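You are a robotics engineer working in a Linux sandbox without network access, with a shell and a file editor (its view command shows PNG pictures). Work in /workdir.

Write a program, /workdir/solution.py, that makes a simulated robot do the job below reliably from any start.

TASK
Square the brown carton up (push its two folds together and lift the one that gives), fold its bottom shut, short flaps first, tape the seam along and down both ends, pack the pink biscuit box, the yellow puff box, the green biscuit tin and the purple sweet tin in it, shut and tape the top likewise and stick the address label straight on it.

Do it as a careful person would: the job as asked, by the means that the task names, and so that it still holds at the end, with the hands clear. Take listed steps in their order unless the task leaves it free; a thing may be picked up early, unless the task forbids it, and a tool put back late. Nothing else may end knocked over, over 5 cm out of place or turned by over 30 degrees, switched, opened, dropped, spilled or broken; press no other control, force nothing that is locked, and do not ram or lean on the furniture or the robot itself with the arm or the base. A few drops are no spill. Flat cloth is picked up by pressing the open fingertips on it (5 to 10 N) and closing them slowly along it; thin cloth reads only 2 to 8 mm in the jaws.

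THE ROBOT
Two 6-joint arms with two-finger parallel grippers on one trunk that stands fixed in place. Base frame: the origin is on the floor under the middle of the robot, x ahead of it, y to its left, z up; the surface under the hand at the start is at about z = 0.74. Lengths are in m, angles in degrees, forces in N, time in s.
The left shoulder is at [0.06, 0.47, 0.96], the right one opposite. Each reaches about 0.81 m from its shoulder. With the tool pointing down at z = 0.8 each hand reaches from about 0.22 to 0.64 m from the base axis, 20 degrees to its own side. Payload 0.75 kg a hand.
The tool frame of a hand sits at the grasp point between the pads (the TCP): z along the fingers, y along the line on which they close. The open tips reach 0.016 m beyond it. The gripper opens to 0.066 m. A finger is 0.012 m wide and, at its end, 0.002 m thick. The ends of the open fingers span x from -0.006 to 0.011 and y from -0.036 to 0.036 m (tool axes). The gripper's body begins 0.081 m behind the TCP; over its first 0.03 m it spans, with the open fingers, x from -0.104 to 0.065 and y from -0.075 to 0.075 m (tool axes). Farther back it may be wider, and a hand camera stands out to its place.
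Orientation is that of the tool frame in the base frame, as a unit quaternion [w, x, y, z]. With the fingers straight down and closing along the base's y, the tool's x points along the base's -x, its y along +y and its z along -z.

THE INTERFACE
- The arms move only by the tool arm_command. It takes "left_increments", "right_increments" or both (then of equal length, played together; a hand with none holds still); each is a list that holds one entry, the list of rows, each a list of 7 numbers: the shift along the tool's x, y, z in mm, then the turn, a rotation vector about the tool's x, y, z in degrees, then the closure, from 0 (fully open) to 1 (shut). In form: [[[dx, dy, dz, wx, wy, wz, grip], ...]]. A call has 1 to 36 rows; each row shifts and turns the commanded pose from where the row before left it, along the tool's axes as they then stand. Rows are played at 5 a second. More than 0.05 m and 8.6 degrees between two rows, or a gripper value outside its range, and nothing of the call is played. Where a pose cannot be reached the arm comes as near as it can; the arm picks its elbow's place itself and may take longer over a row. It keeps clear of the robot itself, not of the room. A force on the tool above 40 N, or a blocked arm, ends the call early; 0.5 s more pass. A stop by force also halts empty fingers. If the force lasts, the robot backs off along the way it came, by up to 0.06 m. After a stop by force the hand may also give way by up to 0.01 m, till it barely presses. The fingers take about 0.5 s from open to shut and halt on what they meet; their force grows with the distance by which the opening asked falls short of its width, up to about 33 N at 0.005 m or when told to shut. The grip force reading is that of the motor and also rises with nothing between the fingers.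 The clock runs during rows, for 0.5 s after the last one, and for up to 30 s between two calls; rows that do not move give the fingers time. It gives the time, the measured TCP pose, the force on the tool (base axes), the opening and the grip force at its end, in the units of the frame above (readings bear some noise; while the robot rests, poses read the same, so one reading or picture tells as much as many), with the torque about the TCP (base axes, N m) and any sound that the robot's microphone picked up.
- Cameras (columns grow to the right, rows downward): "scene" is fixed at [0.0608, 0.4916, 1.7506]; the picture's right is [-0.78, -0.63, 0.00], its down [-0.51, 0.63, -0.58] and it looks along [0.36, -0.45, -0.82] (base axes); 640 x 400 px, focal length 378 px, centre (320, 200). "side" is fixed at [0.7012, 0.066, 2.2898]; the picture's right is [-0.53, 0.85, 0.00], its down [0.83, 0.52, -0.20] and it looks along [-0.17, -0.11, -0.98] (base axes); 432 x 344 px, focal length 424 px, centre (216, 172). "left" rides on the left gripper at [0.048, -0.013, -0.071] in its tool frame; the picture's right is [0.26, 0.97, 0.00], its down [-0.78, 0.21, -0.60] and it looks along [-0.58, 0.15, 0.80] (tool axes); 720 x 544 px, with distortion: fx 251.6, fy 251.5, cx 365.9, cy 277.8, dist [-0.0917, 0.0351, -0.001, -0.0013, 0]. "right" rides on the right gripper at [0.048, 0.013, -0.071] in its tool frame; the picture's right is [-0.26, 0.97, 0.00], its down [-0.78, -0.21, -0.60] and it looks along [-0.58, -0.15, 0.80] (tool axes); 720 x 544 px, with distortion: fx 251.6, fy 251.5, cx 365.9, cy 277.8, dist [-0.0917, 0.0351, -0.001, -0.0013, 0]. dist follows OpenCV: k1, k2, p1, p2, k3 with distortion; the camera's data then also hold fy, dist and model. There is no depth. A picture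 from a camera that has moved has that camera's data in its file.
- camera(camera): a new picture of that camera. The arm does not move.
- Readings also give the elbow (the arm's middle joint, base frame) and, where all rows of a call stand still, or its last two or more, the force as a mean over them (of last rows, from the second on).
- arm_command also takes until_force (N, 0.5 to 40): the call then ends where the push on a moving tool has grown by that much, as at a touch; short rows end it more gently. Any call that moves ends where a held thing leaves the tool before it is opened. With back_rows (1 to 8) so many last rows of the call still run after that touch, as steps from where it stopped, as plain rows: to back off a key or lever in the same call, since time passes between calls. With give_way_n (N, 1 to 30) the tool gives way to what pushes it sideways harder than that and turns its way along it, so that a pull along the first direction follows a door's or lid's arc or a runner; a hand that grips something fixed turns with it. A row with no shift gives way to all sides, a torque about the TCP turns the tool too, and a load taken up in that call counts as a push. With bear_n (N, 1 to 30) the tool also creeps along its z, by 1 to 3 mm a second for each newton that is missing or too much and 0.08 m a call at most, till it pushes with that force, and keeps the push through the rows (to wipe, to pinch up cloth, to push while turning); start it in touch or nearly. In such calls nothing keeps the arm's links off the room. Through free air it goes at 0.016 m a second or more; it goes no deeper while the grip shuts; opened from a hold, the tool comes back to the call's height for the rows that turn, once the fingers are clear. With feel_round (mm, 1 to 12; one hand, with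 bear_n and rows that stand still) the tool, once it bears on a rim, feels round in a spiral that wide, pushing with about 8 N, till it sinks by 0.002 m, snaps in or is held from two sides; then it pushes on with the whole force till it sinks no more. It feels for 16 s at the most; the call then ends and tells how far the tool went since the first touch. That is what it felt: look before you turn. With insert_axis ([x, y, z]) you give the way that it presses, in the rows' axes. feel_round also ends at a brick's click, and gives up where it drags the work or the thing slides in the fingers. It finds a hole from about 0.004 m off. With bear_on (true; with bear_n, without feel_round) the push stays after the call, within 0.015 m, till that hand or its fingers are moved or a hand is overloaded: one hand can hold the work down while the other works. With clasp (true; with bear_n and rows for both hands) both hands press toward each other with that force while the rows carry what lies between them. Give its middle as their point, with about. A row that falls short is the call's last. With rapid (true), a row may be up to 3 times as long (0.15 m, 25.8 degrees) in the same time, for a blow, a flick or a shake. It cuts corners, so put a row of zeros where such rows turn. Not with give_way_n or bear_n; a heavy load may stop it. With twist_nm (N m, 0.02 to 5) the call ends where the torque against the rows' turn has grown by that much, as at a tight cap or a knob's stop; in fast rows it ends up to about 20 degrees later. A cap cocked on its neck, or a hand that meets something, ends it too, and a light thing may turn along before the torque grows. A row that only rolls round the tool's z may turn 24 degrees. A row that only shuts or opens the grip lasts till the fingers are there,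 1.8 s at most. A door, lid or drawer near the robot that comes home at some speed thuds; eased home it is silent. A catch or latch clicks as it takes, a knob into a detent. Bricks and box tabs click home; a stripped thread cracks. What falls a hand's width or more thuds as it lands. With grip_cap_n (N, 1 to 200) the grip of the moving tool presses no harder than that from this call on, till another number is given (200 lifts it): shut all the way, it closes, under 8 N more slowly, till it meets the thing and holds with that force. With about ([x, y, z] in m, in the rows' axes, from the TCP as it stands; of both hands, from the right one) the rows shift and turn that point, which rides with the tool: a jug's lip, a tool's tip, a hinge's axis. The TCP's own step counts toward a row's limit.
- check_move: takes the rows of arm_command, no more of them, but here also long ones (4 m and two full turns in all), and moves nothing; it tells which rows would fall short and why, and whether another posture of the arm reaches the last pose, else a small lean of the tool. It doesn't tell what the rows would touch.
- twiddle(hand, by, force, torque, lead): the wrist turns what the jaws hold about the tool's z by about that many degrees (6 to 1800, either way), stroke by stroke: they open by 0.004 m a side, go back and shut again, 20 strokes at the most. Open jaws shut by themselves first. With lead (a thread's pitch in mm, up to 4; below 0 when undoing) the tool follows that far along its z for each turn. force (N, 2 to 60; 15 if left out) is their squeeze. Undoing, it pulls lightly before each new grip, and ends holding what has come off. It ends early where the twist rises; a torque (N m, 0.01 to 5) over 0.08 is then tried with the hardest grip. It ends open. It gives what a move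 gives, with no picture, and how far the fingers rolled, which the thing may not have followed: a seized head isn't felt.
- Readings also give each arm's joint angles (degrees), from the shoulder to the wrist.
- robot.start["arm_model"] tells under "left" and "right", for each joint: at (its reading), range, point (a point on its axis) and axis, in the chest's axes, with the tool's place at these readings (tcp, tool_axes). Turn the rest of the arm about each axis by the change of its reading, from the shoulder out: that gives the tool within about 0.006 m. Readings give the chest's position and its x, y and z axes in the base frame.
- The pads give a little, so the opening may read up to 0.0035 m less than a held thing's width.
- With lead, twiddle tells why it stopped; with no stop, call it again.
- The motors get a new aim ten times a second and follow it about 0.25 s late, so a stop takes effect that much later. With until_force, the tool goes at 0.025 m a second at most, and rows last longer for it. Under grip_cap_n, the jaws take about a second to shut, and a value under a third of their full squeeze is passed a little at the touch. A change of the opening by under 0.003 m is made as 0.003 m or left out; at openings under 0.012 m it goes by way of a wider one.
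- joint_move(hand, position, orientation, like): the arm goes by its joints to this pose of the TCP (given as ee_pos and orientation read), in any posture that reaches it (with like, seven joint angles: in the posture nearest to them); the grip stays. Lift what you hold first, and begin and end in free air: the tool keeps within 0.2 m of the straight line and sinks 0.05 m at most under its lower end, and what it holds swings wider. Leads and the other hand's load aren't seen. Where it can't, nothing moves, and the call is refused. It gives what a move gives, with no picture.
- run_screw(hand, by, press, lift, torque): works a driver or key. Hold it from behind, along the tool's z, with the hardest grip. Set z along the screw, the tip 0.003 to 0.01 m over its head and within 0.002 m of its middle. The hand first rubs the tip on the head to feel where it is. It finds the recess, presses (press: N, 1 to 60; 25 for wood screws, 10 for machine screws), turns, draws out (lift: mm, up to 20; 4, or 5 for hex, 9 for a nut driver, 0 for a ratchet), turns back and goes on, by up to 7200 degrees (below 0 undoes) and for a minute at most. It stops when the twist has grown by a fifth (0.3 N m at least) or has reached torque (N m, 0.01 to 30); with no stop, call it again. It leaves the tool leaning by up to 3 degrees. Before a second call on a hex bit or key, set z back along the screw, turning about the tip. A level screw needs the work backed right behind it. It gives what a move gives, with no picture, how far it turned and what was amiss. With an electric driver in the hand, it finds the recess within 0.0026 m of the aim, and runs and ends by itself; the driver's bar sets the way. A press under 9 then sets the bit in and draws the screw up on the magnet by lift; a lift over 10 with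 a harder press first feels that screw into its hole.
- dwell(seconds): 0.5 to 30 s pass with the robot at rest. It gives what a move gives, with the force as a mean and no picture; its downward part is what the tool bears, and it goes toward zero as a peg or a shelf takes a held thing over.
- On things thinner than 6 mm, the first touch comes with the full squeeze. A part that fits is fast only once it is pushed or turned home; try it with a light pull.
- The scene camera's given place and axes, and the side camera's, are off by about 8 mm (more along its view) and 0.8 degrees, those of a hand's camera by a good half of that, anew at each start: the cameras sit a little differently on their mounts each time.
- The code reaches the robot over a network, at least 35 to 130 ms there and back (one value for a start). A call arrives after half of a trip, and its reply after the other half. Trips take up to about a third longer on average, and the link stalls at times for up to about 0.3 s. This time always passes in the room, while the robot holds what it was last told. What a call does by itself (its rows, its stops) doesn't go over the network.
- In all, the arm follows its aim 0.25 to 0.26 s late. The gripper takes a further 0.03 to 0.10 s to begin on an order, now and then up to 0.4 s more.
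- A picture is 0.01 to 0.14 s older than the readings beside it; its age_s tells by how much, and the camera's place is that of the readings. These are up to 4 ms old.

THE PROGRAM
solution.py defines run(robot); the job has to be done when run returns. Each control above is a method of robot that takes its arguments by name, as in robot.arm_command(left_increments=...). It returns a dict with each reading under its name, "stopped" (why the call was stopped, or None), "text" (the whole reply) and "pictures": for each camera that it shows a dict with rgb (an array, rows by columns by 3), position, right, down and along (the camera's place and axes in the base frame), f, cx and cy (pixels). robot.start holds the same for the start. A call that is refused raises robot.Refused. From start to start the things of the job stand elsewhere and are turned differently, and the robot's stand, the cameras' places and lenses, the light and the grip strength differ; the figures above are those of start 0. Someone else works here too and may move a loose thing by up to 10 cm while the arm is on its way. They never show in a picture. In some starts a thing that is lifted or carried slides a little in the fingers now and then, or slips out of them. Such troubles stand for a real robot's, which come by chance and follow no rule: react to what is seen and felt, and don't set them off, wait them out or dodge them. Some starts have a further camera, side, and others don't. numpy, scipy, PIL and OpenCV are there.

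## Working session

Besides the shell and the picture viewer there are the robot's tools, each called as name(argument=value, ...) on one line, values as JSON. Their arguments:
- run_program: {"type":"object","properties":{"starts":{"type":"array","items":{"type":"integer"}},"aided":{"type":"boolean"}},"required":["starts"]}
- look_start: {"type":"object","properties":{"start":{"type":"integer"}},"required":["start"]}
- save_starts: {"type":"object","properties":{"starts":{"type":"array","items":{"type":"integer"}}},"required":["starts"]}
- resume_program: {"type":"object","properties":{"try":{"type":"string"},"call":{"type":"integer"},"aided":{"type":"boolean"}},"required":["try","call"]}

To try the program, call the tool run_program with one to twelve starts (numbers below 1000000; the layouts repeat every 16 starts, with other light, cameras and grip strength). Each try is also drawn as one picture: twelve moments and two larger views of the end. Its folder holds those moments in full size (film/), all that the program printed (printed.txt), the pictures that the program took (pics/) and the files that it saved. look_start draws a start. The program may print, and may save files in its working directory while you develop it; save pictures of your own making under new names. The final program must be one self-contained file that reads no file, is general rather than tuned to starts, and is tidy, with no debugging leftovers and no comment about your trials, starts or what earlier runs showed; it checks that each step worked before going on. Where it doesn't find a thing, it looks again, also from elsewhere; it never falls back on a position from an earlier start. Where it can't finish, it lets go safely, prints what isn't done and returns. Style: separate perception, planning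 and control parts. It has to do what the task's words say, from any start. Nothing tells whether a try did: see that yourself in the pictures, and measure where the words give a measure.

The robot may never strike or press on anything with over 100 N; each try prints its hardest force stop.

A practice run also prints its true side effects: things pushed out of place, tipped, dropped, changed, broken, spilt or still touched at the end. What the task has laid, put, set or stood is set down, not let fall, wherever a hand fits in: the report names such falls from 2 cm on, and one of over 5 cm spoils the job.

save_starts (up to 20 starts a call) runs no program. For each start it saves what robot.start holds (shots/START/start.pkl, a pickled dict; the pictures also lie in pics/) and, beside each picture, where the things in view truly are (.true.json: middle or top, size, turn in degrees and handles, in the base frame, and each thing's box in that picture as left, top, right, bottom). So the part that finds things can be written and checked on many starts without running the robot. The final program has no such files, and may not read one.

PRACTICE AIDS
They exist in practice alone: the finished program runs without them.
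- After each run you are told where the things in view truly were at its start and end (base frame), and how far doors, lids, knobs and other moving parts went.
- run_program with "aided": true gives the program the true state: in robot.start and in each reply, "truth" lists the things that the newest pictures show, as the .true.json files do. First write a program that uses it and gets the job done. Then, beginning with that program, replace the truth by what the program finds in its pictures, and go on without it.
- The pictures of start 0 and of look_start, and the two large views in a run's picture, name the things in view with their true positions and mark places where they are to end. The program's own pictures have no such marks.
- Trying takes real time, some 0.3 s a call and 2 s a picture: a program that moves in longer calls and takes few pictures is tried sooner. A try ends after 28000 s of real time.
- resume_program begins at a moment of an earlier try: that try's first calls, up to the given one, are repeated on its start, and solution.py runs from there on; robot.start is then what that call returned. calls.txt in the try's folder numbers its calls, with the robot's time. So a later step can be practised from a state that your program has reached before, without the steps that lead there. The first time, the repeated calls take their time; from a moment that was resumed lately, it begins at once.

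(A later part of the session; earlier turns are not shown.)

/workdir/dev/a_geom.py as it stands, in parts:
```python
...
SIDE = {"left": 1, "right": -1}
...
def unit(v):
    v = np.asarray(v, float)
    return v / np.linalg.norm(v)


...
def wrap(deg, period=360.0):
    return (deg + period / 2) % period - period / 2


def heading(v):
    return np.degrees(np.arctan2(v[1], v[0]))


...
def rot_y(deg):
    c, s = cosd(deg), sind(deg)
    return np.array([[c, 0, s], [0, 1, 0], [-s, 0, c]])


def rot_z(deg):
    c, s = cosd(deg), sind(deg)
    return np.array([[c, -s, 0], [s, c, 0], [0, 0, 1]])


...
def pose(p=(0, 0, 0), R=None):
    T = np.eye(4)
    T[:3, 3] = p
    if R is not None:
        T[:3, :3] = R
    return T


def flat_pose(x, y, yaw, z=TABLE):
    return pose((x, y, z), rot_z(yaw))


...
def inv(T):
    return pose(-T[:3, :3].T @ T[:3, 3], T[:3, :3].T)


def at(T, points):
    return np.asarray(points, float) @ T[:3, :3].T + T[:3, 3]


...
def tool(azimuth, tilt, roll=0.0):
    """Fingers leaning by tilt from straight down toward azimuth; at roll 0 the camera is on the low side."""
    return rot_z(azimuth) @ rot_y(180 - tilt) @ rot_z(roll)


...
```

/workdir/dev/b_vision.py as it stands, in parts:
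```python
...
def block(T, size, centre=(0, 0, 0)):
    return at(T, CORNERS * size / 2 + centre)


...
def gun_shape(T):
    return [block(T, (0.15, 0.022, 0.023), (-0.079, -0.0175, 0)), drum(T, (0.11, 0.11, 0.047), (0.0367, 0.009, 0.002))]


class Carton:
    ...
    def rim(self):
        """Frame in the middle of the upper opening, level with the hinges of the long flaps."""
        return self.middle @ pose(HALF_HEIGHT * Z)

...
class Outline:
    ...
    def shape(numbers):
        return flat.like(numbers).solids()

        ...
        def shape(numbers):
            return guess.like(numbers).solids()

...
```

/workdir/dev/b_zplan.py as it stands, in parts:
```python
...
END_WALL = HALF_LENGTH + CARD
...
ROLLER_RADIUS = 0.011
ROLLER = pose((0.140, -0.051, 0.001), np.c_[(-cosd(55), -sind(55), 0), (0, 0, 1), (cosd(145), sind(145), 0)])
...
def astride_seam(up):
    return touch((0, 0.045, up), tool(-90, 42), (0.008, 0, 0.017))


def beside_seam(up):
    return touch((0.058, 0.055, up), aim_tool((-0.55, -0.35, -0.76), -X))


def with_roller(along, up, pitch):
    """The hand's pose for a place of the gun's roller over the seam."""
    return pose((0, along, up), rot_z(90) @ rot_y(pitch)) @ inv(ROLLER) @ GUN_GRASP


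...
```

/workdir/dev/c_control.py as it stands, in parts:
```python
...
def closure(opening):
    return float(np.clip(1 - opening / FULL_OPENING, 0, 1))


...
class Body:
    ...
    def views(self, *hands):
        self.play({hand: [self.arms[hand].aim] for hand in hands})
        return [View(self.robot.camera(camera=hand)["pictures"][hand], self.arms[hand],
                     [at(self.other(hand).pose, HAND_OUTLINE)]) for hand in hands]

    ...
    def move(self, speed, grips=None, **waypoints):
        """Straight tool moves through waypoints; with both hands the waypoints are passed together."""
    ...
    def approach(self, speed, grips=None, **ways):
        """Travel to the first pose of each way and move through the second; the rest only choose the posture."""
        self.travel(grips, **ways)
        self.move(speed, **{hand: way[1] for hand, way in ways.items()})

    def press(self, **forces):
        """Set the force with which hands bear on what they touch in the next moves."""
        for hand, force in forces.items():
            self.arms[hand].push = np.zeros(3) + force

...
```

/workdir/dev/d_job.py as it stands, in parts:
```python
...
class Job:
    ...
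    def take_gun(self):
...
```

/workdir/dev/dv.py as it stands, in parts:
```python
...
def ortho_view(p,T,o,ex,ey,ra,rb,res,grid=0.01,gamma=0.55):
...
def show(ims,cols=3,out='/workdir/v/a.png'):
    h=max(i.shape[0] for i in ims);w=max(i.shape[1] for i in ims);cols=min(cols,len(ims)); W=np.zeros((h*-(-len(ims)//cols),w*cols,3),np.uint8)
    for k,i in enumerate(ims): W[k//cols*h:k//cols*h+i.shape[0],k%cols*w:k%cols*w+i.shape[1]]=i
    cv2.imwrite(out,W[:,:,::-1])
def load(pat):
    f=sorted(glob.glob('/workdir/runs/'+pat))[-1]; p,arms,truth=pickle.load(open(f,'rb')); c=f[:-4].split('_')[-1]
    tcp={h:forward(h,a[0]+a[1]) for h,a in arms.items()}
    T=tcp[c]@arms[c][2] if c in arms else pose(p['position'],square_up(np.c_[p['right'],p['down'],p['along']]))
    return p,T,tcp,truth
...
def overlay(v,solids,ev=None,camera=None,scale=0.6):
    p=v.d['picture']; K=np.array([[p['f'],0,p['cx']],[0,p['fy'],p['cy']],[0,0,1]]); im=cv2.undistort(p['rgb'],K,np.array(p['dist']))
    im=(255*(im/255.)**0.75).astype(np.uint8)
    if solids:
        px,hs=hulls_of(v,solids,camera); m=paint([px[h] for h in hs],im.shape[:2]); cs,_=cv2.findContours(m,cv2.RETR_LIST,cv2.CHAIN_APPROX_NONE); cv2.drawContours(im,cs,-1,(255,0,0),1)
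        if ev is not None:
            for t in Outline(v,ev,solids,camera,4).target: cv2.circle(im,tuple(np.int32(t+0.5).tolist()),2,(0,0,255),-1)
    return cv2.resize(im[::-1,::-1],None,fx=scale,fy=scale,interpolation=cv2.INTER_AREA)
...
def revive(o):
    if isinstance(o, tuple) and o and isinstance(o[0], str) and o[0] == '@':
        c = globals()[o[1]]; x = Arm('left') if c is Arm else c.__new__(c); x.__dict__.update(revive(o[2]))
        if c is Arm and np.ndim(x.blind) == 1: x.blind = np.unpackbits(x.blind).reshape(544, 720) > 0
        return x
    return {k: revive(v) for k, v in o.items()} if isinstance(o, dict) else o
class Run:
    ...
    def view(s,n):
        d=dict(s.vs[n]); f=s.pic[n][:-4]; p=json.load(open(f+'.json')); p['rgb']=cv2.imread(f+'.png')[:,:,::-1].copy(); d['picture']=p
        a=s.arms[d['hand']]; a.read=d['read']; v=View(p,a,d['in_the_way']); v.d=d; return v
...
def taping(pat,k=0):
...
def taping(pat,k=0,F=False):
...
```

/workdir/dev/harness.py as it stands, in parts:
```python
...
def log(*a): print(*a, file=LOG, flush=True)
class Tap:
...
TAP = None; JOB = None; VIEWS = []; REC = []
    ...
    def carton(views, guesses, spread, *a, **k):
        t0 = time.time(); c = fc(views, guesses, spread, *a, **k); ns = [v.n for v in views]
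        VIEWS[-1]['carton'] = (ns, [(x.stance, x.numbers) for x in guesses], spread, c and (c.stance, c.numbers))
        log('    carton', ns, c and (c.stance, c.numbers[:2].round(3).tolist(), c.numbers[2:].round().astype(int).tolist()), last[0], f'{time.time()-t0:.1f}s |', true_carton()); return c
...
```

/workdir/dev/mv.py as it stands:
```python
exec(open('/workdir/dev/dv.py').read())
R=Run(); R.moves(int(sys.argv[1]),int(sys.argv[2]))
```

resume_program(try="096_start7", call=243, aided=true)

```text
start 7: the program ran to its end; ended at 505 s after 92 calls; force stops 0; side effects: post carton back bottom is still touched; post gun is still touched; picture: runs/101_start7/film.png
truly, at the start (base frame, m): brown carton middle [0.311, 0.059, 0.742], turned -63.0 degrees; pink biscuit box middle [0.457, 0.376, 0.766], turned 152.0 degrees; brown carton inside top [0.274, 0.04, 0.818], turned -63.0 degrees; yellow puff box middle [0.412, 0.291, 0.766], turned 152.0 degrees; green biscuit tin middle [0.361, 0.426, 0.766], turned 152.0 degrees; purple sweet tin middle [0.316, 0.341, 0.766], turned 152.0 degrees; address label middle [0.568, -0.416, 0.815], turned -97.0 degrees; brown carton front bottom flap middle [0.235, 0.019, 0.742], turned to 0.0 degrees (shut 90.0, open 0.0); brown carton left bottom flap middle [0.222, 0.052, 0.748], turned to 0.0 degrees (shut 90.0, open 0.0); brown carton left wall middle [0.295, 0.09, 0.748], turned to 2.0 degrees (shut 90.0, open 0.0); brown carton back wall middle [0.38, -0.074, 0.751], turned to 178.0 degrees (shut 90.0, open 0.0); brown carton back bottom flap middle [0.304, -0.114, 0.751], turned to 0.0 degrees (shut 90.0, open 0.0); brown carton left top flap middle [0.368, 0.128, 0.748], turned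 to 0.0 degrees (shut 90.0, open 0.0); brown carton front top flap middle [0.388, 0.099, 0.742], turned to 0.0 degrees (shut 90.0, open 0.0); order board middle [0.394, 0.354, 0.744], turned 152.0 degrees; brown carton back top flap middle [0.457, -0.034, 0.751], turned to 0.0 degrees (shut 90.0, open 0.0)
truly, at the end (base frame, m): brown carton middle [0.368, -0.084, 0.864], turned -41.0 degrees; pink biscuit box middle [0.457, 0.376, 0.766], turned 152.0 degrees; brown carton inside top [0.418, -0.025, 0.906], turned -41.0 degrees; yellow puff box middle [0.412, 0.291, 0.766], turned 152.0 degrees; green biscuit tin middle [0.361, 0.426, 0.766], turned 152.0 degrees; purple sweet tin middle [0.316, 0.341, 0.766], turned 152.0 degrees; address label middle [0.568, -0.416, 0.815], turned -97.0 degrees; brown carton back bottom flap middle [0.448, 0.0, 0.912], turned to 90.5 degrees (shut 90.0, open 0.0); brown carton left bottom flap middle [0.363, 0.019, 0.905], turned to 95.0 degrees (shut 90.0, open 0.0); brown carton back wall middle [0.473, 0.029, 0.864], turned to 92.5 degrees (shut 90.0, open 0.0); blue tape gun middle [0.253, 0.119, 1.052], turned -38.0 degrees; brown carton left wall middle [0.336, 0.045, 0.864], turned to 87.5 degrees (shut 90.0, open 0.0); brown carton front bottom flap middle [0.393, -0.055, 0.912], turned to 90.2 degrees (shut 90.0, open 0.0); brown carton right bottom flap middle [0.478, -0.074, 0.904], turned to 96.0 degrees (shut 90.0, open 0.0); brown carton left top flap middle [0.336, 0.045, 0.782], turned to 0.0 degrees (shut 90.0, open 0.0); brown carton right wall middle [0.505, -0.1, 0.864], turned to 87.5 degrees (shut 90.0, open 0.0)
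truly, parts that move: brown carton front bottom flap turns from 90 (shut) to 0 (open) degrees: 0 at the start, 0 to 90.4 on the way, 90.2 at the end; brown carton left bottom flap turns from 90 (shut) to 0 (open) degrees: 0 at the start, 0 to 95.1 on the way, 95 at the end; brown carton left wall turns from 90 (shut) to 0 (open) degrees: 2 at the start, 2 to 87.5 on the way, 87.5 at the end; brown carton back wall turns from 90 (shut) to 0 (open) degrees: 178 at the start, 92.5 to 178 on the way, 92.5 at the end; brown carton back bottom flap turns from 90 (shut) to 0 (open) degrees: 0 at the start, 0 to 90.5 on the way, 90.5 at the end; brown carton left top flap turns from 90 (shut) to 0 (open) degrees: 0 at the start, 0 to 0 on the way, 0 at the end; brown carton front top flap turns from 90 (shut) to 0 (open) degrees: 0 at the start, 0 to 0 on the way, 0 at the end; brown carton back top flap turns from 90 (shut) to 0 (open) degrees: 0 at the start, 0 to 0.7 on the way, 0.1 at the end
```

```bash
cd /workdir/dev; W=500 ./lg | grep -v heard | tail -22
```

```text
101_start7/
v245 c[ 40. -15. 3.] tilt91 {'name': 'blue tape gun', 'centre': [0.412, -0.429, 1.042], 'size': [0.307, 0.125, 0.058], 'yaw': -27.0, 'tilt': 91, 'foot_top_z': [0.879, 1.205], 'handles': [[0.353, -0.398, 1.11]], 'at': 360.3} 21.7
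-1 -72 6 0 0 w21.7 | 2,-124,-45 w22.0 R | 1,-125,-46 w22.4 | 1,-124,-44 w22.4 | -0,-124,-38 w22.7 | -0,-122,-24 w22.7 | 1,-125,-19 w23.1 | v262 c[ 43. -17. 0.] tilt91 v265 c[ 45. -13. 1.] tilt90
-1 -80 6 0 0 w21.7 | 1,-128,-49 w22.4 R | 1,-127,-49 w22.7 | 1,-125,-46 w22.7 | 1,-126,-40 w23.1 | 0,-125,-29 w23.4 | 1,-126,-23 w23.8 R | v276 c[ 45. -20. 1.] tilt91 v279 c[ 48. -16. 0.] tilt90
-1 -80 4.5 0 0 w21.7 | -0,-129,-41 w21.7 R | 0,-129,-41 w21.7 | 0,-128,-41 w21.7 | -1,-128,-38 w22.0 | -0,-129,-27 w22.4 | 1,-128,-16 w22.4 | v290 c[ 50. -17. 1.] tilt91 v293 c[ 49. -16. 1.] tilt91
1 28 6 -0.004 0 w21.7 | -1,133,-31 w24.1 | -1,136,-32 w25.9 R | -1,129,-25 w27.3 | -1,128,-25 w27.6 | -2,128,-32 w27.6 | -2,127,-40 w27.6 | v304 c[51. 1. -3.] tilt92 v307 c[52. 2. -2.] tilt91
1 22 6 -0.004 0 w23.4 | -1,132,-25 w24.8 | -1,136,-28 w26.2 R | -2,128,-20 w27.6 | -2,127,-20 w28.0 | -2,126,-30 w28.0 | -1,126,-39 w28.0 | v318 c[57. 5. -3.] tilt92 v321 c[58. 4. -2.] tilt91
1 28 4.5 -0.004 0 w23.4 | -4,138,-26 w24.5 R | -4,140,-27 w25.5 R | -4,141,-27 w26.6 | -5,137,-26 w27.3 | -5,135,-32 w27.6 | -5,135,-41 w27.6 | v332 c[62. 6. -3.] tilt92 v335 c[63. 7. -2.] tilt92
end 335 504.9 mid [ 0.42 -0.028 0.864] yaw 49.0 tilt 90 bbf=90 fbf=90 lbf=95 lw=88 rbf=96 
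```

```bash
cd /workdir/dev; rm -f /workdir/v/a.png; ls ../runs/101_start7/film; cat > t.py <<'E'
exec(open('/workdir/dev/dv.py').read())
R=Run('101'); ims=[]
for n in (245,276,304,335):
    v=R.view(n); ims.append(overlay(v,None,scale=0.5))
f=cv2.imread(R.d+'film.png')[:,:,::-1]; print(f.shape)
h=f.shape[0]; low=f[int(h*0.6):]; low=cv2.resize(low,None,fx=1440/low.shape[1],fy=1440/low.shape[1],interpolation=cv2.INTER_AREA)
cv2.imwrite('/workdir/v/a.png',np.vstack([np.hstack(ims),low])[:,:,::-1])
E
python3 t.py
```

```text
00_357s.png
01_380s.png
02_380s.png
03_403s.png
04_425s.png
05_425s.png
06_448s.png
07_448s.png
08_472s.png
09_498s.png
10_498s.png
11_505s.png
(1000, 1280, 3)
```

View /workdir/v/a.png

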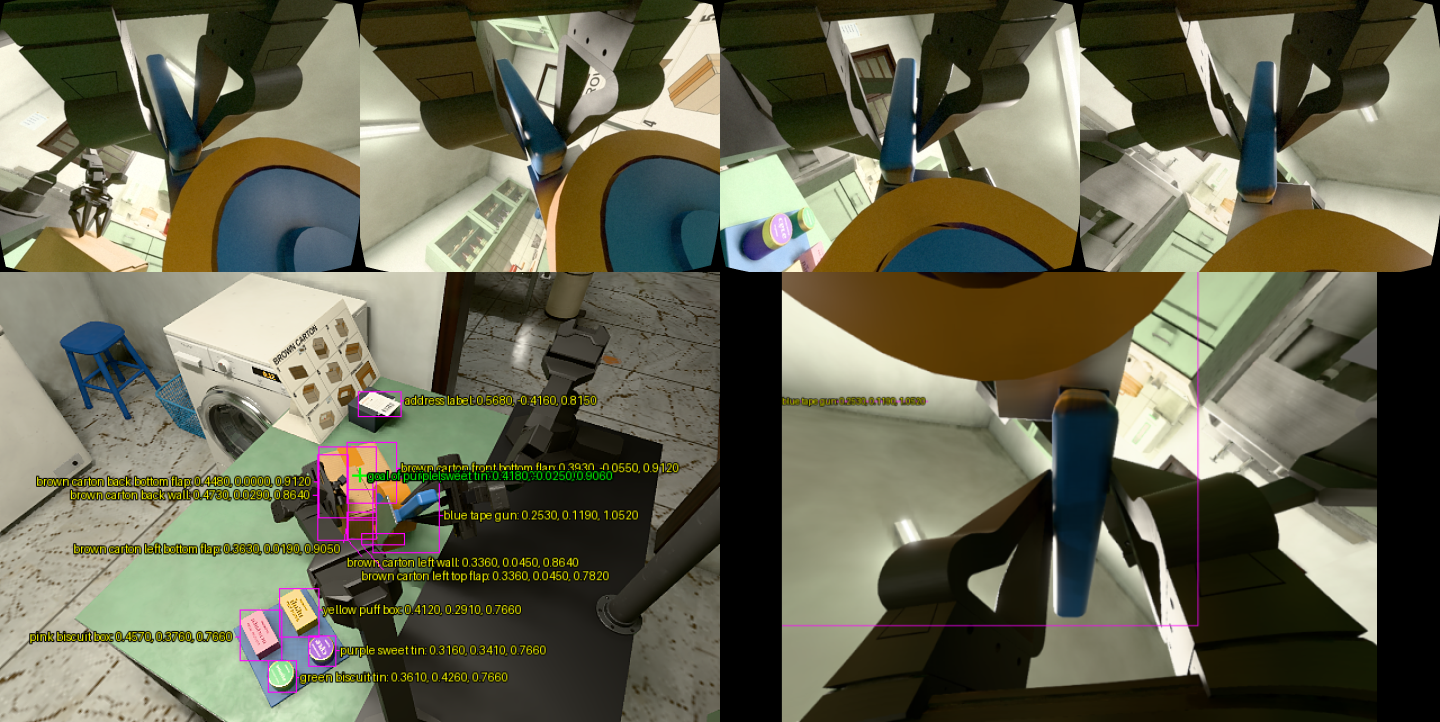

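```bash
cd /workdir/dev; cat > x7.py <<'E'
RESUME="/workdir/runs/096_start7/state_231.pkl"
GUN_GRASP = pose((-0.056, -0.018, -0.013), tool(0, 0, 180))
GUN_LOAD = (0.42, at(inv(GUN_GRASP), (0.02, 0, 0)))
GUN_OUTLINE = np.vstack([block(inv(GUN_GRASP), (0.03, 0.03, 0.056), ROLLER[:3, 3]), *(solid[::3] for solid in gun_shape(inv(GUN_GRASP)))])
def EXPERIMENT(j):
    b=j.body; right=j.right; rim=j.carton.rim; top=0.0015+ROLLER_RADIUS+0.005; wall=END_WALL+ROLLER_RADIUS
    try: j.take_gun()
    except Trouble as e: log(e)
    right.push_point = at(inv(GUN_GRASP), ROLLER[:3, 3]); w0=right.width
    def inhand():
        v=b.views('right')[0]; t=TAP.truth['blue tape gun']; return f"v{v.n} c{(at(inv(right.pose),t['centre'])*1000).round()} tilt{t.get('tilt')}"
    log(inhand(), right.width, TAP.last['right_grip_force'])
    b.approach(0.12, right=[rim @ with_roller(*p) for p in ((-0.09,0.08,-30),(-0.09,0.03,-25),(0.1,top,22))])
    b.press(right=-9*Z); b.move(0.04,right=rim@with_roller(-0.09,top,-25)); b.move(0.04,right=rim@with_roller(-0.045,top,-25))
    b.press(left=0); b.move(0.08, left=rim @ astride_seam(0.025))
    b.move(0.08, {"left": closure(0.002)}, left=[rim @ beside_seam(0.03), rim @ beside_seam(0.008)])
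    b.press(left=-18 * Z); b.move(0.04, left=rim @ beside_seam(0))
    def one(s,pitch,force,dx=0,roll=0):
        def P(off,z,p=pitch,t=0): return rim@pose((dx,s*(wall+off),z),rot_y(roll))@with_roller(0,0,p)@pose(R=rot_z(-s*t))
        b.press(right=0); b.move(0.08,right=[rim@with_roller(0,0.07,-25),P(0.03,0.05,pitch*0.7-7),P(0.025,0.02)]); out=[f'w{right.width*1000:.1f}']
        zs=(0.004,-0.008,-0.02,-0.034) if s>0 else (-0.034,-0.02,-0.008,0.004)
        b.move(0.06,right=P(0.012,zs[0])); b.press(right=rim[:3,:3]@(0,-s*force,0))
        for i,z in enumerate(zs):
            b.heard=''; b.move(0.03,right=P(0,z)); r=at(inv(rim)@right.pose,right.push_point)*1000
            out.append(f"{r[0]:.0f},{r[1]:.0f},{r[2]:.0f} w{right.width*1000:.1f} "+b.heard.replace('heard: ','').replace('rip','R').replace('snap','S').replace(', ',''))
        out.append(inhand())
        b.press(right=0); b.move(0.05,right=[P(0.03,zs[-1]),P(0.03,0.05,pitch*0.7-7)])
        log(s,pitch,force,dx,roll,' | '.join(out),inhand())
    for a in ((-1,-72,7),(1,26,7,-0.004),(-1,-72,9),(1,26,9,-0.004)): one(*a)
E
./mk x7.py
```

```text
(no output)
```

resume_program(try="096_start7", call=231, aided=true)

```text
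start 7: the program ran to its end; ended at 452 s after 67 calls; force stops 0; side effects: post carton back bottom is still touched; post gun is still touched; picture: runs/102_start7/film.png
truly, at the start (base frame, m): brown carton middle [0.311, 0.059, 0.742], turned -63.0 degrees; pink biscuit box middle [0.457, 0.376, 0.766], turned 152.0 degrees; brown carton inside top [0.274, 0.04, 0.818], turned -63.0 degrees; yellow puff box middle [0.412, 0.291, 0.766], turned 152.0 degrees; green biscuit tin middle [0.361, 0.426, 0.766], turned 152.0 degrees; purple sweet tin middle [0.316, 0.341, 0.766], turned 152.0 degrees; address label middle [0.568, -0.416, 0.815], turned -97.0 degrees; brown carton front bottom flap middle [0.235, 0.019, 0.742], turned to 0.0 degrees (shut 90.0, open 0.0); brown carton left bottom flap middle [0.222, 0.052, 0.748], turned to 0.0 degrees (shut 90.0, open 0.0); brown carton left wall middle [0.295, 0.09, 0.748], turned to 2.0 degrees (shut 90.0, open 0.0); brown carton back wall middle [0.38, -0.074, 0.751], turned to 178.0 degrees (shut 90.0, open 0.0); brown carton back bottom flap middle [0.304, -0.114, 0.751], turned to 0.0 degrees (shut 90.0, open 0.0); brown carton left top flap middle [0.368, 0.128, 0.748], turned to 0.0 degrees (shut 90.0, open 0.0); brown carton front top flap middle [0.388, 0.099, 0.742], turned to 0.0 degrees (shut 90.0, open 0.0); order board middle [0.394, 0.354, 0.744], turned 152.0 degrees; brown carton back top flap middle [0.457, -0.034, 0.751], turned to 0.0 degrees (shut 90.0, open 0.0)
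truly, at the end (base frame, m): brown carton middle [0.378, -0.088, 0.864], turned -42.0 degrees; pink biscuit box middle [0.457, 0.376, 0.766], turned 152.0 degrees; brown carton inside top [0.429, -0.03, 0.906], turned -42.0 degrees; yellow puff box middle [0.412, 0.291, 0.766], turned 152.0 degrees; green biscuit tin middle [0.361, 0.426, 0.766], turned 152.0 degrees; purple sweet tin middle [0.316, 0.341, 0.766], turned 152.0 degrees; address label middle [0.57, -0.415, 0.815], turned -97.0 degrees; brown carton left bottom flap middle [0.372, 0.022, 0.905], turned to 95.0 degrees (shut 90.0, open 0.0); brown carton back bottom flap middle [0.45, 0.003, 0.912], turned to 90.4 degrees (shut 90.0, open 0.0); brown carton back wall middle [0.475, 0.031, 0.864], turned to 87.6 degrees (shut 90.0, open 0.0); blue tape gun middle [0.247, 0.116, 1.057], turned -45.0 degrees; brown carton left wall middle [0.343, 0.046, 0.864], turned to 92.4 degrees (shut 90.0, open 0.0); brown carton front bottom flap middle [0.396, -0.068, 0.939], turned to 44.5 degrees (shut 90.0, open 0.0); brown carton right bottom flap middle [0.48, -0.078, 0.904], turned to 96.1 degrees (shut 90.0, open 0.0); brown carton back top flap middle [0.474, 0.03, 0.778], turned to 3.1 degrees (shut 90.0, open 0.0); brown carton left top flap middle [0.343, 0.046, 0.781], turned to 0.0 degrees (shut 90.0, open 0.0)
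truly, parts that move: brown carton front bottom flap turns from 90 (shut) to 0 (open) degrees: 0 at the start, -1.1 to 90.5 on the way, 44.5 at the end; brown carton left bottom flap turns from 90 (shut) to 0 (open) degrees: 0 at the start, -0.7 to 167.6 on the way, 95 at the end; brown carton left wall turns from 90 (shut) to 0 (open) degrees: 2 at the start, 2 to 135 on the way, 92.4 at the end; brown carton back wall turns from 90 (shut) to 0 (open) degrees: 178 at the start, 45 to 178 on the way, 87.6 at the end; brown carton back bottom flap turns from 90 (shut) to 0 (open) degrees: 0 at the start, -1 to 90.6 on the way, 90.4 at the end; brown carton left top flap turns from 90 (shut) to 0 (open) degrees: 0 at the start, 0 to 0 on the way, 0 at the end; brown carton front top flap turns from 90 (shut) to 0 (open) degrees: 0 at the start, -0.8 to 1.8 on the way, 0.8 at the end; brown carton back top flap turns from 90 (shut) to 0 (open) degrees: 0 at the start, 0 to 3.6 on the way, 3.1 at the end
```

```bash
cd /workdir/dev; W=400 ./lg | grep -v heard | tail -22; python3 mv.py 236 246 | cut -c1-150
```

```text
102_start7/
 > take_gun call 231 t=335
 thing 234 tape gun (([ 0.366, -0.396, 0.769]), 8) true [0.361, -0.394, 0.769] yaw 8.0 tilt 0
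 thing 238 tape gun (([ 0.362, -0.394, 0.769]), 7) true [0.361, -0.394, 0.769] yaw 8.0 tilt 0
 ! 241 353.3 right hand out of reach, approached as far as the arm can: row 6 (row 6: the arm would meet the robot's body; short by 0.009 m and 1.0 degrees)
 TROUBLE 241 out of reach [('take_gun', 1530), ('move', 1158), ('play', 1092)]
 241 l p [0.386 0.004 0.931] err [-0.6 -0.3 1.1] F [-1.6, 2.7, 14.2] w 0.0648
 241 r p [ 0.273 -0.405 0.766] err [0. 0. 0.] F [4.8, 0.1, -9.0] w 0.0203
out of reach
v243 c[ 53. -20. -10.] tilt3 0.0203 24.3
-1 -72 7 0 0 w19.9 | -1,-119,-53 w19.9 | -2,-119,-45 w20.3 | -2,-119,-33 w20.3 | -2,-118,-21 w20.3 | v259 c[ 61. -18. 3.] tilt105 v262 c[ 61. -16. 2.] tilt105
1 26 7 -0.004 0 w19.2 | -2,112,-20 w21.3 | -2,111,-22 w21.3 | -3,111,-35 w21.3 | -3,111,-49 w21.3 | v271 c[ 58. -6. -17.] tilt94 v274 c[ 59. -6. -17.] tilt93
-1 -72 9 0 0 w19.2 | 0,-110,-53 w21.7 | -1,-108,-45 w22.0 | -1,-108,-33 w22.0 | -1,-107,-22 w22.0 | v283 c[ 67. -25. -13.] tilt92 v286 c[ 71. -15. -12.] tilt93
1 26 9 -0.004 0 w18.9 | -0,104,-19 w22.4 | -0,104,-24 w22.4 | -0,103,-35 w22.4 | 0,104,-47 w22.4 | v295 c[ 68. -1. -22.] tilt92 v298 c[ 69. -1. -22.] tilt90
end 298 452.1 mid [ 0.426 -0.028 0.864] yaw 48.0 tilt 90 bbf=90 btf=3 fbf=44 lbf=95 lw=92 rbf~96 
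236 347 ('take_gun', 1518)  | r [ 0.315 -0.436  0.826] e[1 0 0] P[0 0 0] w0.0497
237 348 ('take_gun', 1520)  | r [ 0.315 -0.436  0.826] e[1 0 0] P[0 0 0] w0.0497
239 350 ('take_gun', 1526)  | r [ 0.311 -0.422  0.759] e[ 0 -1  3] P[0 0 0] w0.0493
240 352 ('take_gun', 1527)  | r [ 0.312 -0.427  0.757] e[ 1 -6  1] P[0 0 0] w0.021
241 353 ('take_gun', 1530) out of reach | r [ 0.273 -0.405  0.766] e[0 0 0] P[0 0 0] w0.0203
242 354 None  | r [ 0.274 -0.404  0.769] e[1 1 3] P[0 0 0] w0.0203
245 361 None  | r [ 0.515 -0.085  1.179] e[  2   2 -11] P[0 0 0] w0.0199
246 362 None  | r [ 0.503 -0.075  1.134] e[ 2  0 -7] P[0 0 0] w0.0199
```

```bash
cd /workdir/dev; rm -f /workdir/v/a.png; cat > t.py <<'E'
exec(open('/workdir/dev/dv.py').read())
ims=[]
for s,ks in (('096_start3',(0,1)),('096_start7',(0,1)),('096_start4',(0,1)),('096_start8',(1,2))):
    R=Run(s); L=open(R.d+'log.txt').read().split('\n'); st=[int(l.split('call')[1].split()[0]) for l in L if '> seam_is_taped' in l]
    for k in ks:
        c=revive(pickle.load(open(R.d+f'state_{st[k]:03d}.pkl','rb'))[2]).carton; ns=[n for n in sorted(R.vs) if n>st[k]][:2]; parts=[]
        for n in ns:
            v=R.view(n); sg=SIDE[v.d['hand']]; p=v.d['picture']
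            top=ortho_view(p,v.pose,at(c.rim,(0,0,0.0015)),c.rim[:3,0],-sg*c.rim[:3,1],(-0.06,0.06),(-0.1135,0.02),0.0008,0.02)
            end=ortho_view(p,v.pose,at(c.rim,(0,sg*END_WALL,0)),c.rim[:3,0],Z,(-0.06,0.06),(-0.07,0.0),0.0008,0.02)
            parts.append(np.vstack([top,end]))
        ims.append(np.hstack(parts+[np.zeros((parts[0].shape[0],8,3),np.uint8)]))
show(ims,4)
E
python3 t.py
```

```text
(no output)
```

View /workdir/v/a.png

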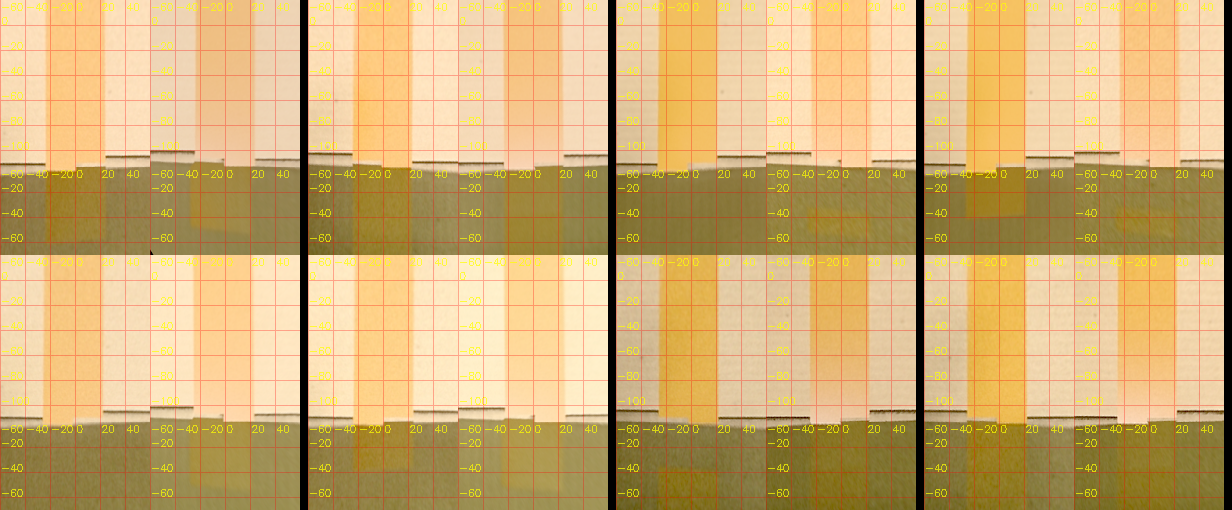

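```bash
cd /workdir/dev; cat > t.py <<'E'
exec(open('/workdir/dev/dv.py').read())
for s,k in (('096_start7',0),('096_start7',1),('096_start8',1),('096_start8',2)): taping(s,k,True); print()
import io,contextlib
for s in (5,6,11):
    for k in (0,1):
        f=io.StringIO()
        with contextlib.redirect_stdout(f): taping(f'096_start{s}',k)
        p=f.getvalue().split(' | '); print(s,k,p[1],p[2],'...',p[-6],p[-5],p[-4])
E
python3 t.py | sed -E 's/\| [0-9]+ [-0-9]+,-?[0-9]{1,2},[0-9]+ e[-0-9,]+ p[-0-9]+ w[0-9.]+ [a-z, ]*(F[-0-9,]+ )?//g'
```

```text
096_start7 247 -2,-133,-40 e-1,-8 p-72 w21.7 F5,-3,-8 | 248 3,-117,-41 e7,-9 p-70 w22.7 rip F6,-8,-7 | 249 3,-111,-8 e13,-6 p-63 w23.1 F5,-5,-8 | 261 -2,113,12 e10,-3 p23 w22.0 rip F-3,-3,2 | 262 -2,148,-7 e14,-13 p20 w21.7 F-5,-3,-3 | 263 3,132,-8 e1,-5 p21 w21.7 F0,0,-1 | 264 8,105,-15 e-19,-11 p19 w24.1 F6,7,-6 | 265 8,105,-37 e-20,-8 p20 w24.1 F0,4,-2 | 266 9,105,-29 e-19,0 p-0 w24.1 snap F6,7,-4 | 267 2,155,-32 e0,-4 p-1 w24.1 F-4,-4,-3 F2,2,-6

096_start7 323 -2,-133,-39 e-1,-7 p-72 w21.7 F6,-3,-8 | 324 1,-116,-39 e8,-7 p-70 w22.7 rip F6,-8,-8 | 325 3,-112,-8 e12,-6 p-63 w22.7 F4,-7,-8 | 326 4,-101,26 e17,1 p-46 w21.7 F7,-4,-6 | 337 -2,112,13 e9,-3 p23 w21.7 rip F-3,-4,2 | 338 -3,148,-5 e13,-11 p20 w21.7 F-4,-3,-3 | 339 2,132,-7 e2,-4 p20 w21.7 F0,1,-2 | 340 7,107,-13 e-18,-10 p19 w24.1 rip F6,6,-5 | 341 7,106,-36 e-19,-8 p19 w24.1 F2,4,-2 | 342 9,106,-28 e-18,0 p-1 w24.1 snap F5,7,-4 | 343 2,155,-32 e0,-4 p-1 w24.1 F-3,-2,-3 F3,1,-5

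096_start8 462 -1,-133,-37 e-1,-5 p-72 w21.6 F5,-2,-9 | 463 2,-122,-39 e2,-7 p-69 w21.9 rip F5,-7,-8 | 464 1,-117,-8 e8,-6 p-63 w22.3 rip, rip F4,-6,-9 | 465 2,-100,26 e17,1 p-46 w21.6 F6,-1,-7 | 476 -3,110,13 e7,-3 p24 w21.6 rip F-3,-4,2 | 477 -2,146,-7 e12,-13 p20 w21.6 F-4,-5,-3 | 478 5,131,-9 e0,-6 p21 w21.6 F1,1,-2 | 479 8,115,-15 e-10,-12 p19 w23.5 F6,10,-7 | 480 8,113,-42 e-12,-14 p19 w23.2 F-4,2,-1 | 481 12,113,-35 e-11,-7 p-2 w23.5 snap F4,7,-7 | 482 4,155,-33 e0,-5 p-1 w23.0 F-5,-5,-2 F3,1,-6

096_start8 538 0,-133,-37 e-1,-5 p-72 w21.6 F5,-3,-9 | 539 2,-123,-40 e2,-8 p-70 w21.6 rip F3,-8,-7 | 540 2,-117,-7 e7,-5 p-63 w22.3 rip F5,-6,-8 | 541 2,-101,25 e16,1 p-46 w21.6 F6,-1,-8 | 552 -3,108,12 e5,-2 p24 w21.6 rip F-4,-5,3 | 553 -2,145,-9 e10,-14 p20 w21.6 F-5,-5,-3 | 554 4,131,-10 e0,-6 p21 w21.6 F1,0,-2 | 555 9,115,-17 e-10,-13 p19 w23.2 rip F6,9,-8 | 556 8,115,-41 e-10,-12 p19 w23.0 F-2,3,-2 | 557 9,115,-37 e-9,-9 p-2 w23.0 snap F5,9,-8 | 558 5,153,-34 e-2,-6 p-1 w23.0 F-5,-4,-2 F4,1,-6

5 0 283 2,-125,-41 e-1,-9 p-69 w21.8 rip 284 3,-120,-11 e5,-9 p-63 w22.2 rip, rip ... 298 4,133,-10 e2,-6 p21 w21.8 299 6,117,-14 e-7,-10 p19 w22.6 rip 300 7,116,-38 e-9,-9 p19 w22.4 rip
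5 1 491 3,-125,-38 e0,-6 p-69 w21.8 rip 492 3,-118,-9 e7,-7 p-63 w22.2 rip, rip ... 506 5,132,-9 e2,-5 p21 w21.8 507 7,119,-14 e-5,-10 p19 w22.6 rip 508 7,118,-40 e-7,-11 p19 w22.2 rip, snap, rip
6 0 253 2,-124,-43 e1,-11 p-70 w22.0 rip 254 3,-117,-10 e8,-8 p-63 w22.4 rip ... 268 3,132,-8 e2,-5 p21 w21.8 269 7,115,-14 e-9,-11 p19 w22.7 rip 270 7,115,-37 e-10,-9 p19 w22.7 rip
6 1 459 1,-124,-39 e1,-7 p-69 w21.8 rip 460 2,-116,-7 e9,-5 p-63 w22.4 rip, rip ... 474 6,132,-9 e1,-5 p21 w21.8 475 8,114,-17 e-10,-13 p19 w23.1 rip 476 8,112,-42 e-12,-13 p19 w23.1 rip, snap, rip
11 0 254 1,-124,-41 e1,-9 p-69 w21.8 rip 255 2,-117,-11 e8,-9 p-63 w22.4 rip ... 269 4,131,-8 e1,-4 p21 w21.8 270 7,114,-15 e-11,-11 p19 w23.1 rip 271 7,112,-37 e-12,-9 p19 w23.1 rip
11 1 463 3,-123,-39 e2,-7 p-69 w21.8 rip 464 3,-117,-9 e7,-7 p-63 w22.1 rip, rip ... 478 6,130,-9 e0,-5 p21 w21.8 479 10,117,-18 e-8,-14 p19 w23.1 rip 480 9,115,-41 e-10,-12 p19 w22.8 rip, snap, rip
```

```bash
cd /workdir/dev; python3 - <<'E'
import json,glob,numpy as np
for f in glob.glob('/workdir/shots/*/pics/*scene*.true.json')[:3]:
    d=json.load(open(f)); d=d['things'] if isinstance(d,dict) and 'things' in d else d
    for t in (d if isinstance(d,list) else d.values()):
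        if isinstance(t,dict) and 'gun' in t.get('name',''):
            a=np.radians(t['yaw']); R=np.array([[np.cos(a),-np.sin(a),0],[np.sin(a),np.cos(a),0],[0,0,1]]); print(t['size'],(np.array(t['handles'][0])-t['centre'])@R)
E
cat > x8.py <<'E'
RESUME="/workdir/runs/096_start7/state_243.pkl"
TRIALS=((-1,-72,7),(-1,-80,7),(-1,-80,5),(-1,-88,6),(1,30,7,-0.005),(1,30,5,-0.005),(1,36,6,-0.005),(1,24,4,-0.005))
def true_roller(j):
    TAP.camera(camera='scene'); T=TAP.truth; t=T['blue tape gun']; c=np.array(t['centre']); d=unit(c-t['handles'][0])
    zz=-j.right.pose[:3,2]; zz=unit(zz-d*(zz@d)); R=np.c_[d,np.cross(zz,d),zz]@rot_z(-heading((0.094,0.018)))
    mid=(np.array(T['brown carton']['centre'])+T['brown carton back wall']['centre'])/2; yaw=j.carton.yaw+wrap(T['brown carton']['yaw']+90-j.carton.yaw,180)
    P=inv(flat_pose(mid[0],mid[1],yaw,mid[2]+0.048))@pose(c,R)@ROLLER
    return f"{P[0,3]*1000:.0f},{P[1,3]*1000:.0f},{P[2,3]*1000:.0f} p{-np.degrees(np.arctan2(P[2,0],P[1,0])):.0f}"
def EXPERIMENT(j):
    b=j.body; right=j.right; rim=j.carton.rim; top=0.0015+ROLLER_RADIUS+0.005; wall=END_WALL+ROLLER_RADIUS
    right.push_point = at(inv(GUN_GRASP), ROLLER[:3, 3]); w0=right.width
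    b.approach(0.12, right=[rim @ with_roller(*p) for p in ((-0.09,0.08,-30),(-0.09,0.03,-25),(0.1,top,22))])
    b.press(right=-9*Z); b.move(0.04,right=rim@with_roller(-0.09,top,-25)); b.move(0.04,right=rim@with_roller(-0.045,top,-25))
    log('top',at(inv(rim)@right.pose,right.push_point),true_roller(j))
    b.press(left=0); b.move(0.08, left=rim @ astride_seam(0.025))
    b.move(0.08, {"left": closure(0.002)}, left=[rim @ beside_seam(0.03), rim @ beside_seam(0.008)])
    b.press(left=-18 * Z); b.move(0.04, left=rim @ beside_seam(0))
    def one(s,pitch,force,dx=0,roll=0):
        def P(off,z,p=pitch): return rim@pose((dx,s*(wall+off),z),rot_y(roll))@with_roller(0,0,p)
        b.press(right=0); b.move(0.08,right=[rim@with_roller(0,0.07,-25),P(0.03,0.05,pitch*0.7-7),P(0.025,0.02)]); out=[]
        zs=np.arange(0.005,-0.05,-0.01) if s>0 else np.arange(-0.045,0.01,0.01)
        b.move(0.06,right=P(0.015,zs[0])); b.press(right=rim[:3,:3]@(0,-s*force,0))
        for i,z in enumerate(zs):
            b.heard=''; b.move(0.03,right=P(0,z)); h=b.heard.replace('heard: ','').replace('rip','R').replace('snap','S').replace(', ','')
            r=true_roller(j); out.append((r+f" w{right.width*1000:.1f}" if i in (0,5) else r.split(',')[2].split()[0])+' '+h)
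        b.press(right=0); b.move(0.05,right=[P(0.03,zs[-1]),P(0.03,0.05,pitch*0.7-7)])
        log(s,pitch,force,' | '.join(out))
    for a in TRIALS: one(*a)
E
./mk x8.py
```

```text
(no output)
```

resume_program(try="096_start7", call=243, aided=true)

```text
start 7: the program ran to its end; ended at 544 s after 135 calls; force stops 0; side effects: post carton back bottom is still touched; post gun is still touched; picture: runs/103_start7/film.png
truly, at the start (base frame, m): brown carton middle [0.311, 0.059, 0.742], turned -63.0 degrees; pink biscuit box middle [0.457, 0.376, 0.766], turned 152.0 degrees; brown carton inside top [0.274, 0.04, 0.818], turned -63.0 degrees; yellow puff box middle [0.412, 0.291, 0.766], turned 152.0 degrees; green biscuit tin middle [0.361, 0.426, 0.766], turned 152.0 degrees; purple sweet tin middle [0.316, 0.341, 0.766], turned 152.0 degrees; address label middle [0.568, -0.416, 0.815], turned -97.0 degrees; brown carton front bottom flap middle [0.235, 0.019, 0.742], turned to 0.0 degrees (shut 90.0, open 0.0); brown carton left bottom flap middle [0.222, 0.052, 0.748], turned to 0.0 degrees (shut 90.0, open 0.0); brown carton left wall middle [0.295, 0.09, 0.748], turned to 2.0 degrees (shut 90.0, open 0.0); brown carton back wall middle [0.38, -0.074, 0.751], turned to 178.0 degrees (shut 90.0, open 0.0); brown carton back bottom flap middle [0.304, -0.114, 0.751], turned to 0.0 degrees (shut 90.0, open 0.0); brown carton left top flap middle [0.368, 0.128, 0.748], turned to 0.0 degrees (shut 90.0, open 0.0); brown carton front top flap middle [0.388, 0.099, 0.742], turned to 0.0 degrees (shut 90.0, open 0.0); order board middle [0.394, 0.354, 0.744], turned 152.0 degrees; brown carton back top flap middle [0.457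, -0.034, 0.751], turned to 0.0 degrees (shut 90.0, open 0.0)
truly, at the end (base frame, m): brown carton middle [0.367, -0.082, 0.864], turned -41.0 degrees; pink biscuit box middle [0.457, 0.376, 0.766], turned 152.0 degrees; brown carton inside top [0.417, -0.024, 0.906], turned -41.0 degrees; yellow puff box middle [0.412, 0.291, 0.766], turned 152.0 degrees; green biscuit tin middle [0.361, 0.426, 0.766], turned 152.0 degrees; purple sweet tin middle [0.316, 0.341, 0.766], turned 152.0 degrees; address label middle [0.568, -0.416, 0.815], turned -97.0 degrees; brown carton back bottom flap middle [0.447, 0.001, 0.912], turned to 90.5 degrees (shut 90.0, open 0.0); brown carton left bottom flap middle [0.362, 0.021, 0.905], turned to 95.0 degrees (shut 90.0, open 0.0); blue tape gun middle [0.263, 0.116, 1.071], turned -40.0 degrees; brown carton back wall middle [0.472, 0.03, 0.864], turned to 92.5 degrees (shut 90.0, open 0.0); brown carton left wall middle [0.335, 0.047, 0.864], turned to 87.5 degrees (shut 90.0, open 0.0); brown carton front bottom flap middle [0.392, -0.053, 0.912], turned to 90.1 degrees (shut 90.0, open 0.0); brown carton right bottom flap middle [0.476, -0.073, 0.904], turned to 96.0 degrees (shut 90.0, open 0.0); brown carton left top flap middle [0.335, 0.047, 0.782], turned to 0.0 degrees (shut 90.0, open 0.0); brown carton right wall middle [0.504, -0.099, 0.864], turned to 87.5 degrees (shut 90.0, open 0.0)
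truly, parts that move: brown carton front bottom flap turns from 90 (shut) to 0 (open) degrees: 0 at the start, 0 to 90.5 on the way, 90.1 at the end; brown carton left bottom flap turns from 90 (shut) to 0 (open) degrees: 0 at the start, 0 to 95.2 on the way, 95 at the end; brown carton left wall turns from 90 (shut) to 0 (open) degrees: 2 at the start, 2 to 87.5 on the way, 87.5 at the end; brown carton back wall turns from 90 (shut) to 0 (open) degrees: 178 at the start, 92.5 to 178 on the way, 92.5 at the end; brown carton back bottom flap turns from 90 (shut) to 0 (open) degrees: 0 at the start, 0 to 90.5 on the way, 90.5 at the end; brown carton left top flap turns from 90 (shut) to 0 (open) degrees: 0 at the start, 0 to 0 on the way, 0 at the end; brown carton front top flap turns from 90 (shut) to 0 (open) degrees: 0 at the start, 0 to 0 on the way, 0 at the end; brown carton back top flap turns from 90 (shut) to 0 (open) degrees: 0 at the start, 0 to 0.7 on the way, 0.1 at the end
```

```bash
cd /workdir/dev; W=400 ./lg | grep -v heard | tail -22
```

```text
103_start7/
top [-0.001 -0.052 0.016] 4,-51,15 p-25
-1 -72 7 8,-126,-65 p-66 w22.7 | -62 | -54 | -44 | -34 | 9,-128,-24 p-63 w22.7 
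-1 -80 7 9,-126,-67 p-74 w22.7 | -65 | -61 | -50 | -39 R | 8,-127,-30 p-71 w23.1 R
-1 -80 5 8,-127,-63 p-77 w22.0 | -60 | -54 | -43 | -34 | 9,-127,-25 p-73 w22.4 
-1 -88 6 12,-127,-65 p-84 w22.0 | -64 | -63 | -52 | -45 R | 12,-125,-32 p-79 w22.7 R
1 30 7 9,127,-41 p15 w24.5 R | -47 R | -58 | -69 | -79 | 9,128,-88 p14 w24.8 
1 30 5 8,129,-35 p18 w23.4 | -42 | -52 | -62 | -72 | 6,128,-83 p17 w23.8 
1 36 6 6,128,-40 p22 w24.1 R | -47 | -57 | -71 | -79 | 5,128,-90 p21 w24.5 
1 24 4 6,129,-33 p13 w23.4 | -37 | -47 | -58 | -69 | 6,128,-78 p13 w23.4 
end 378 543.9 mid [ 0.42 -0.026 0.864] yaw 49.0 tilt 90 bbf=90 fbf=90 lbf=95 lw=88 rbf=96 
```

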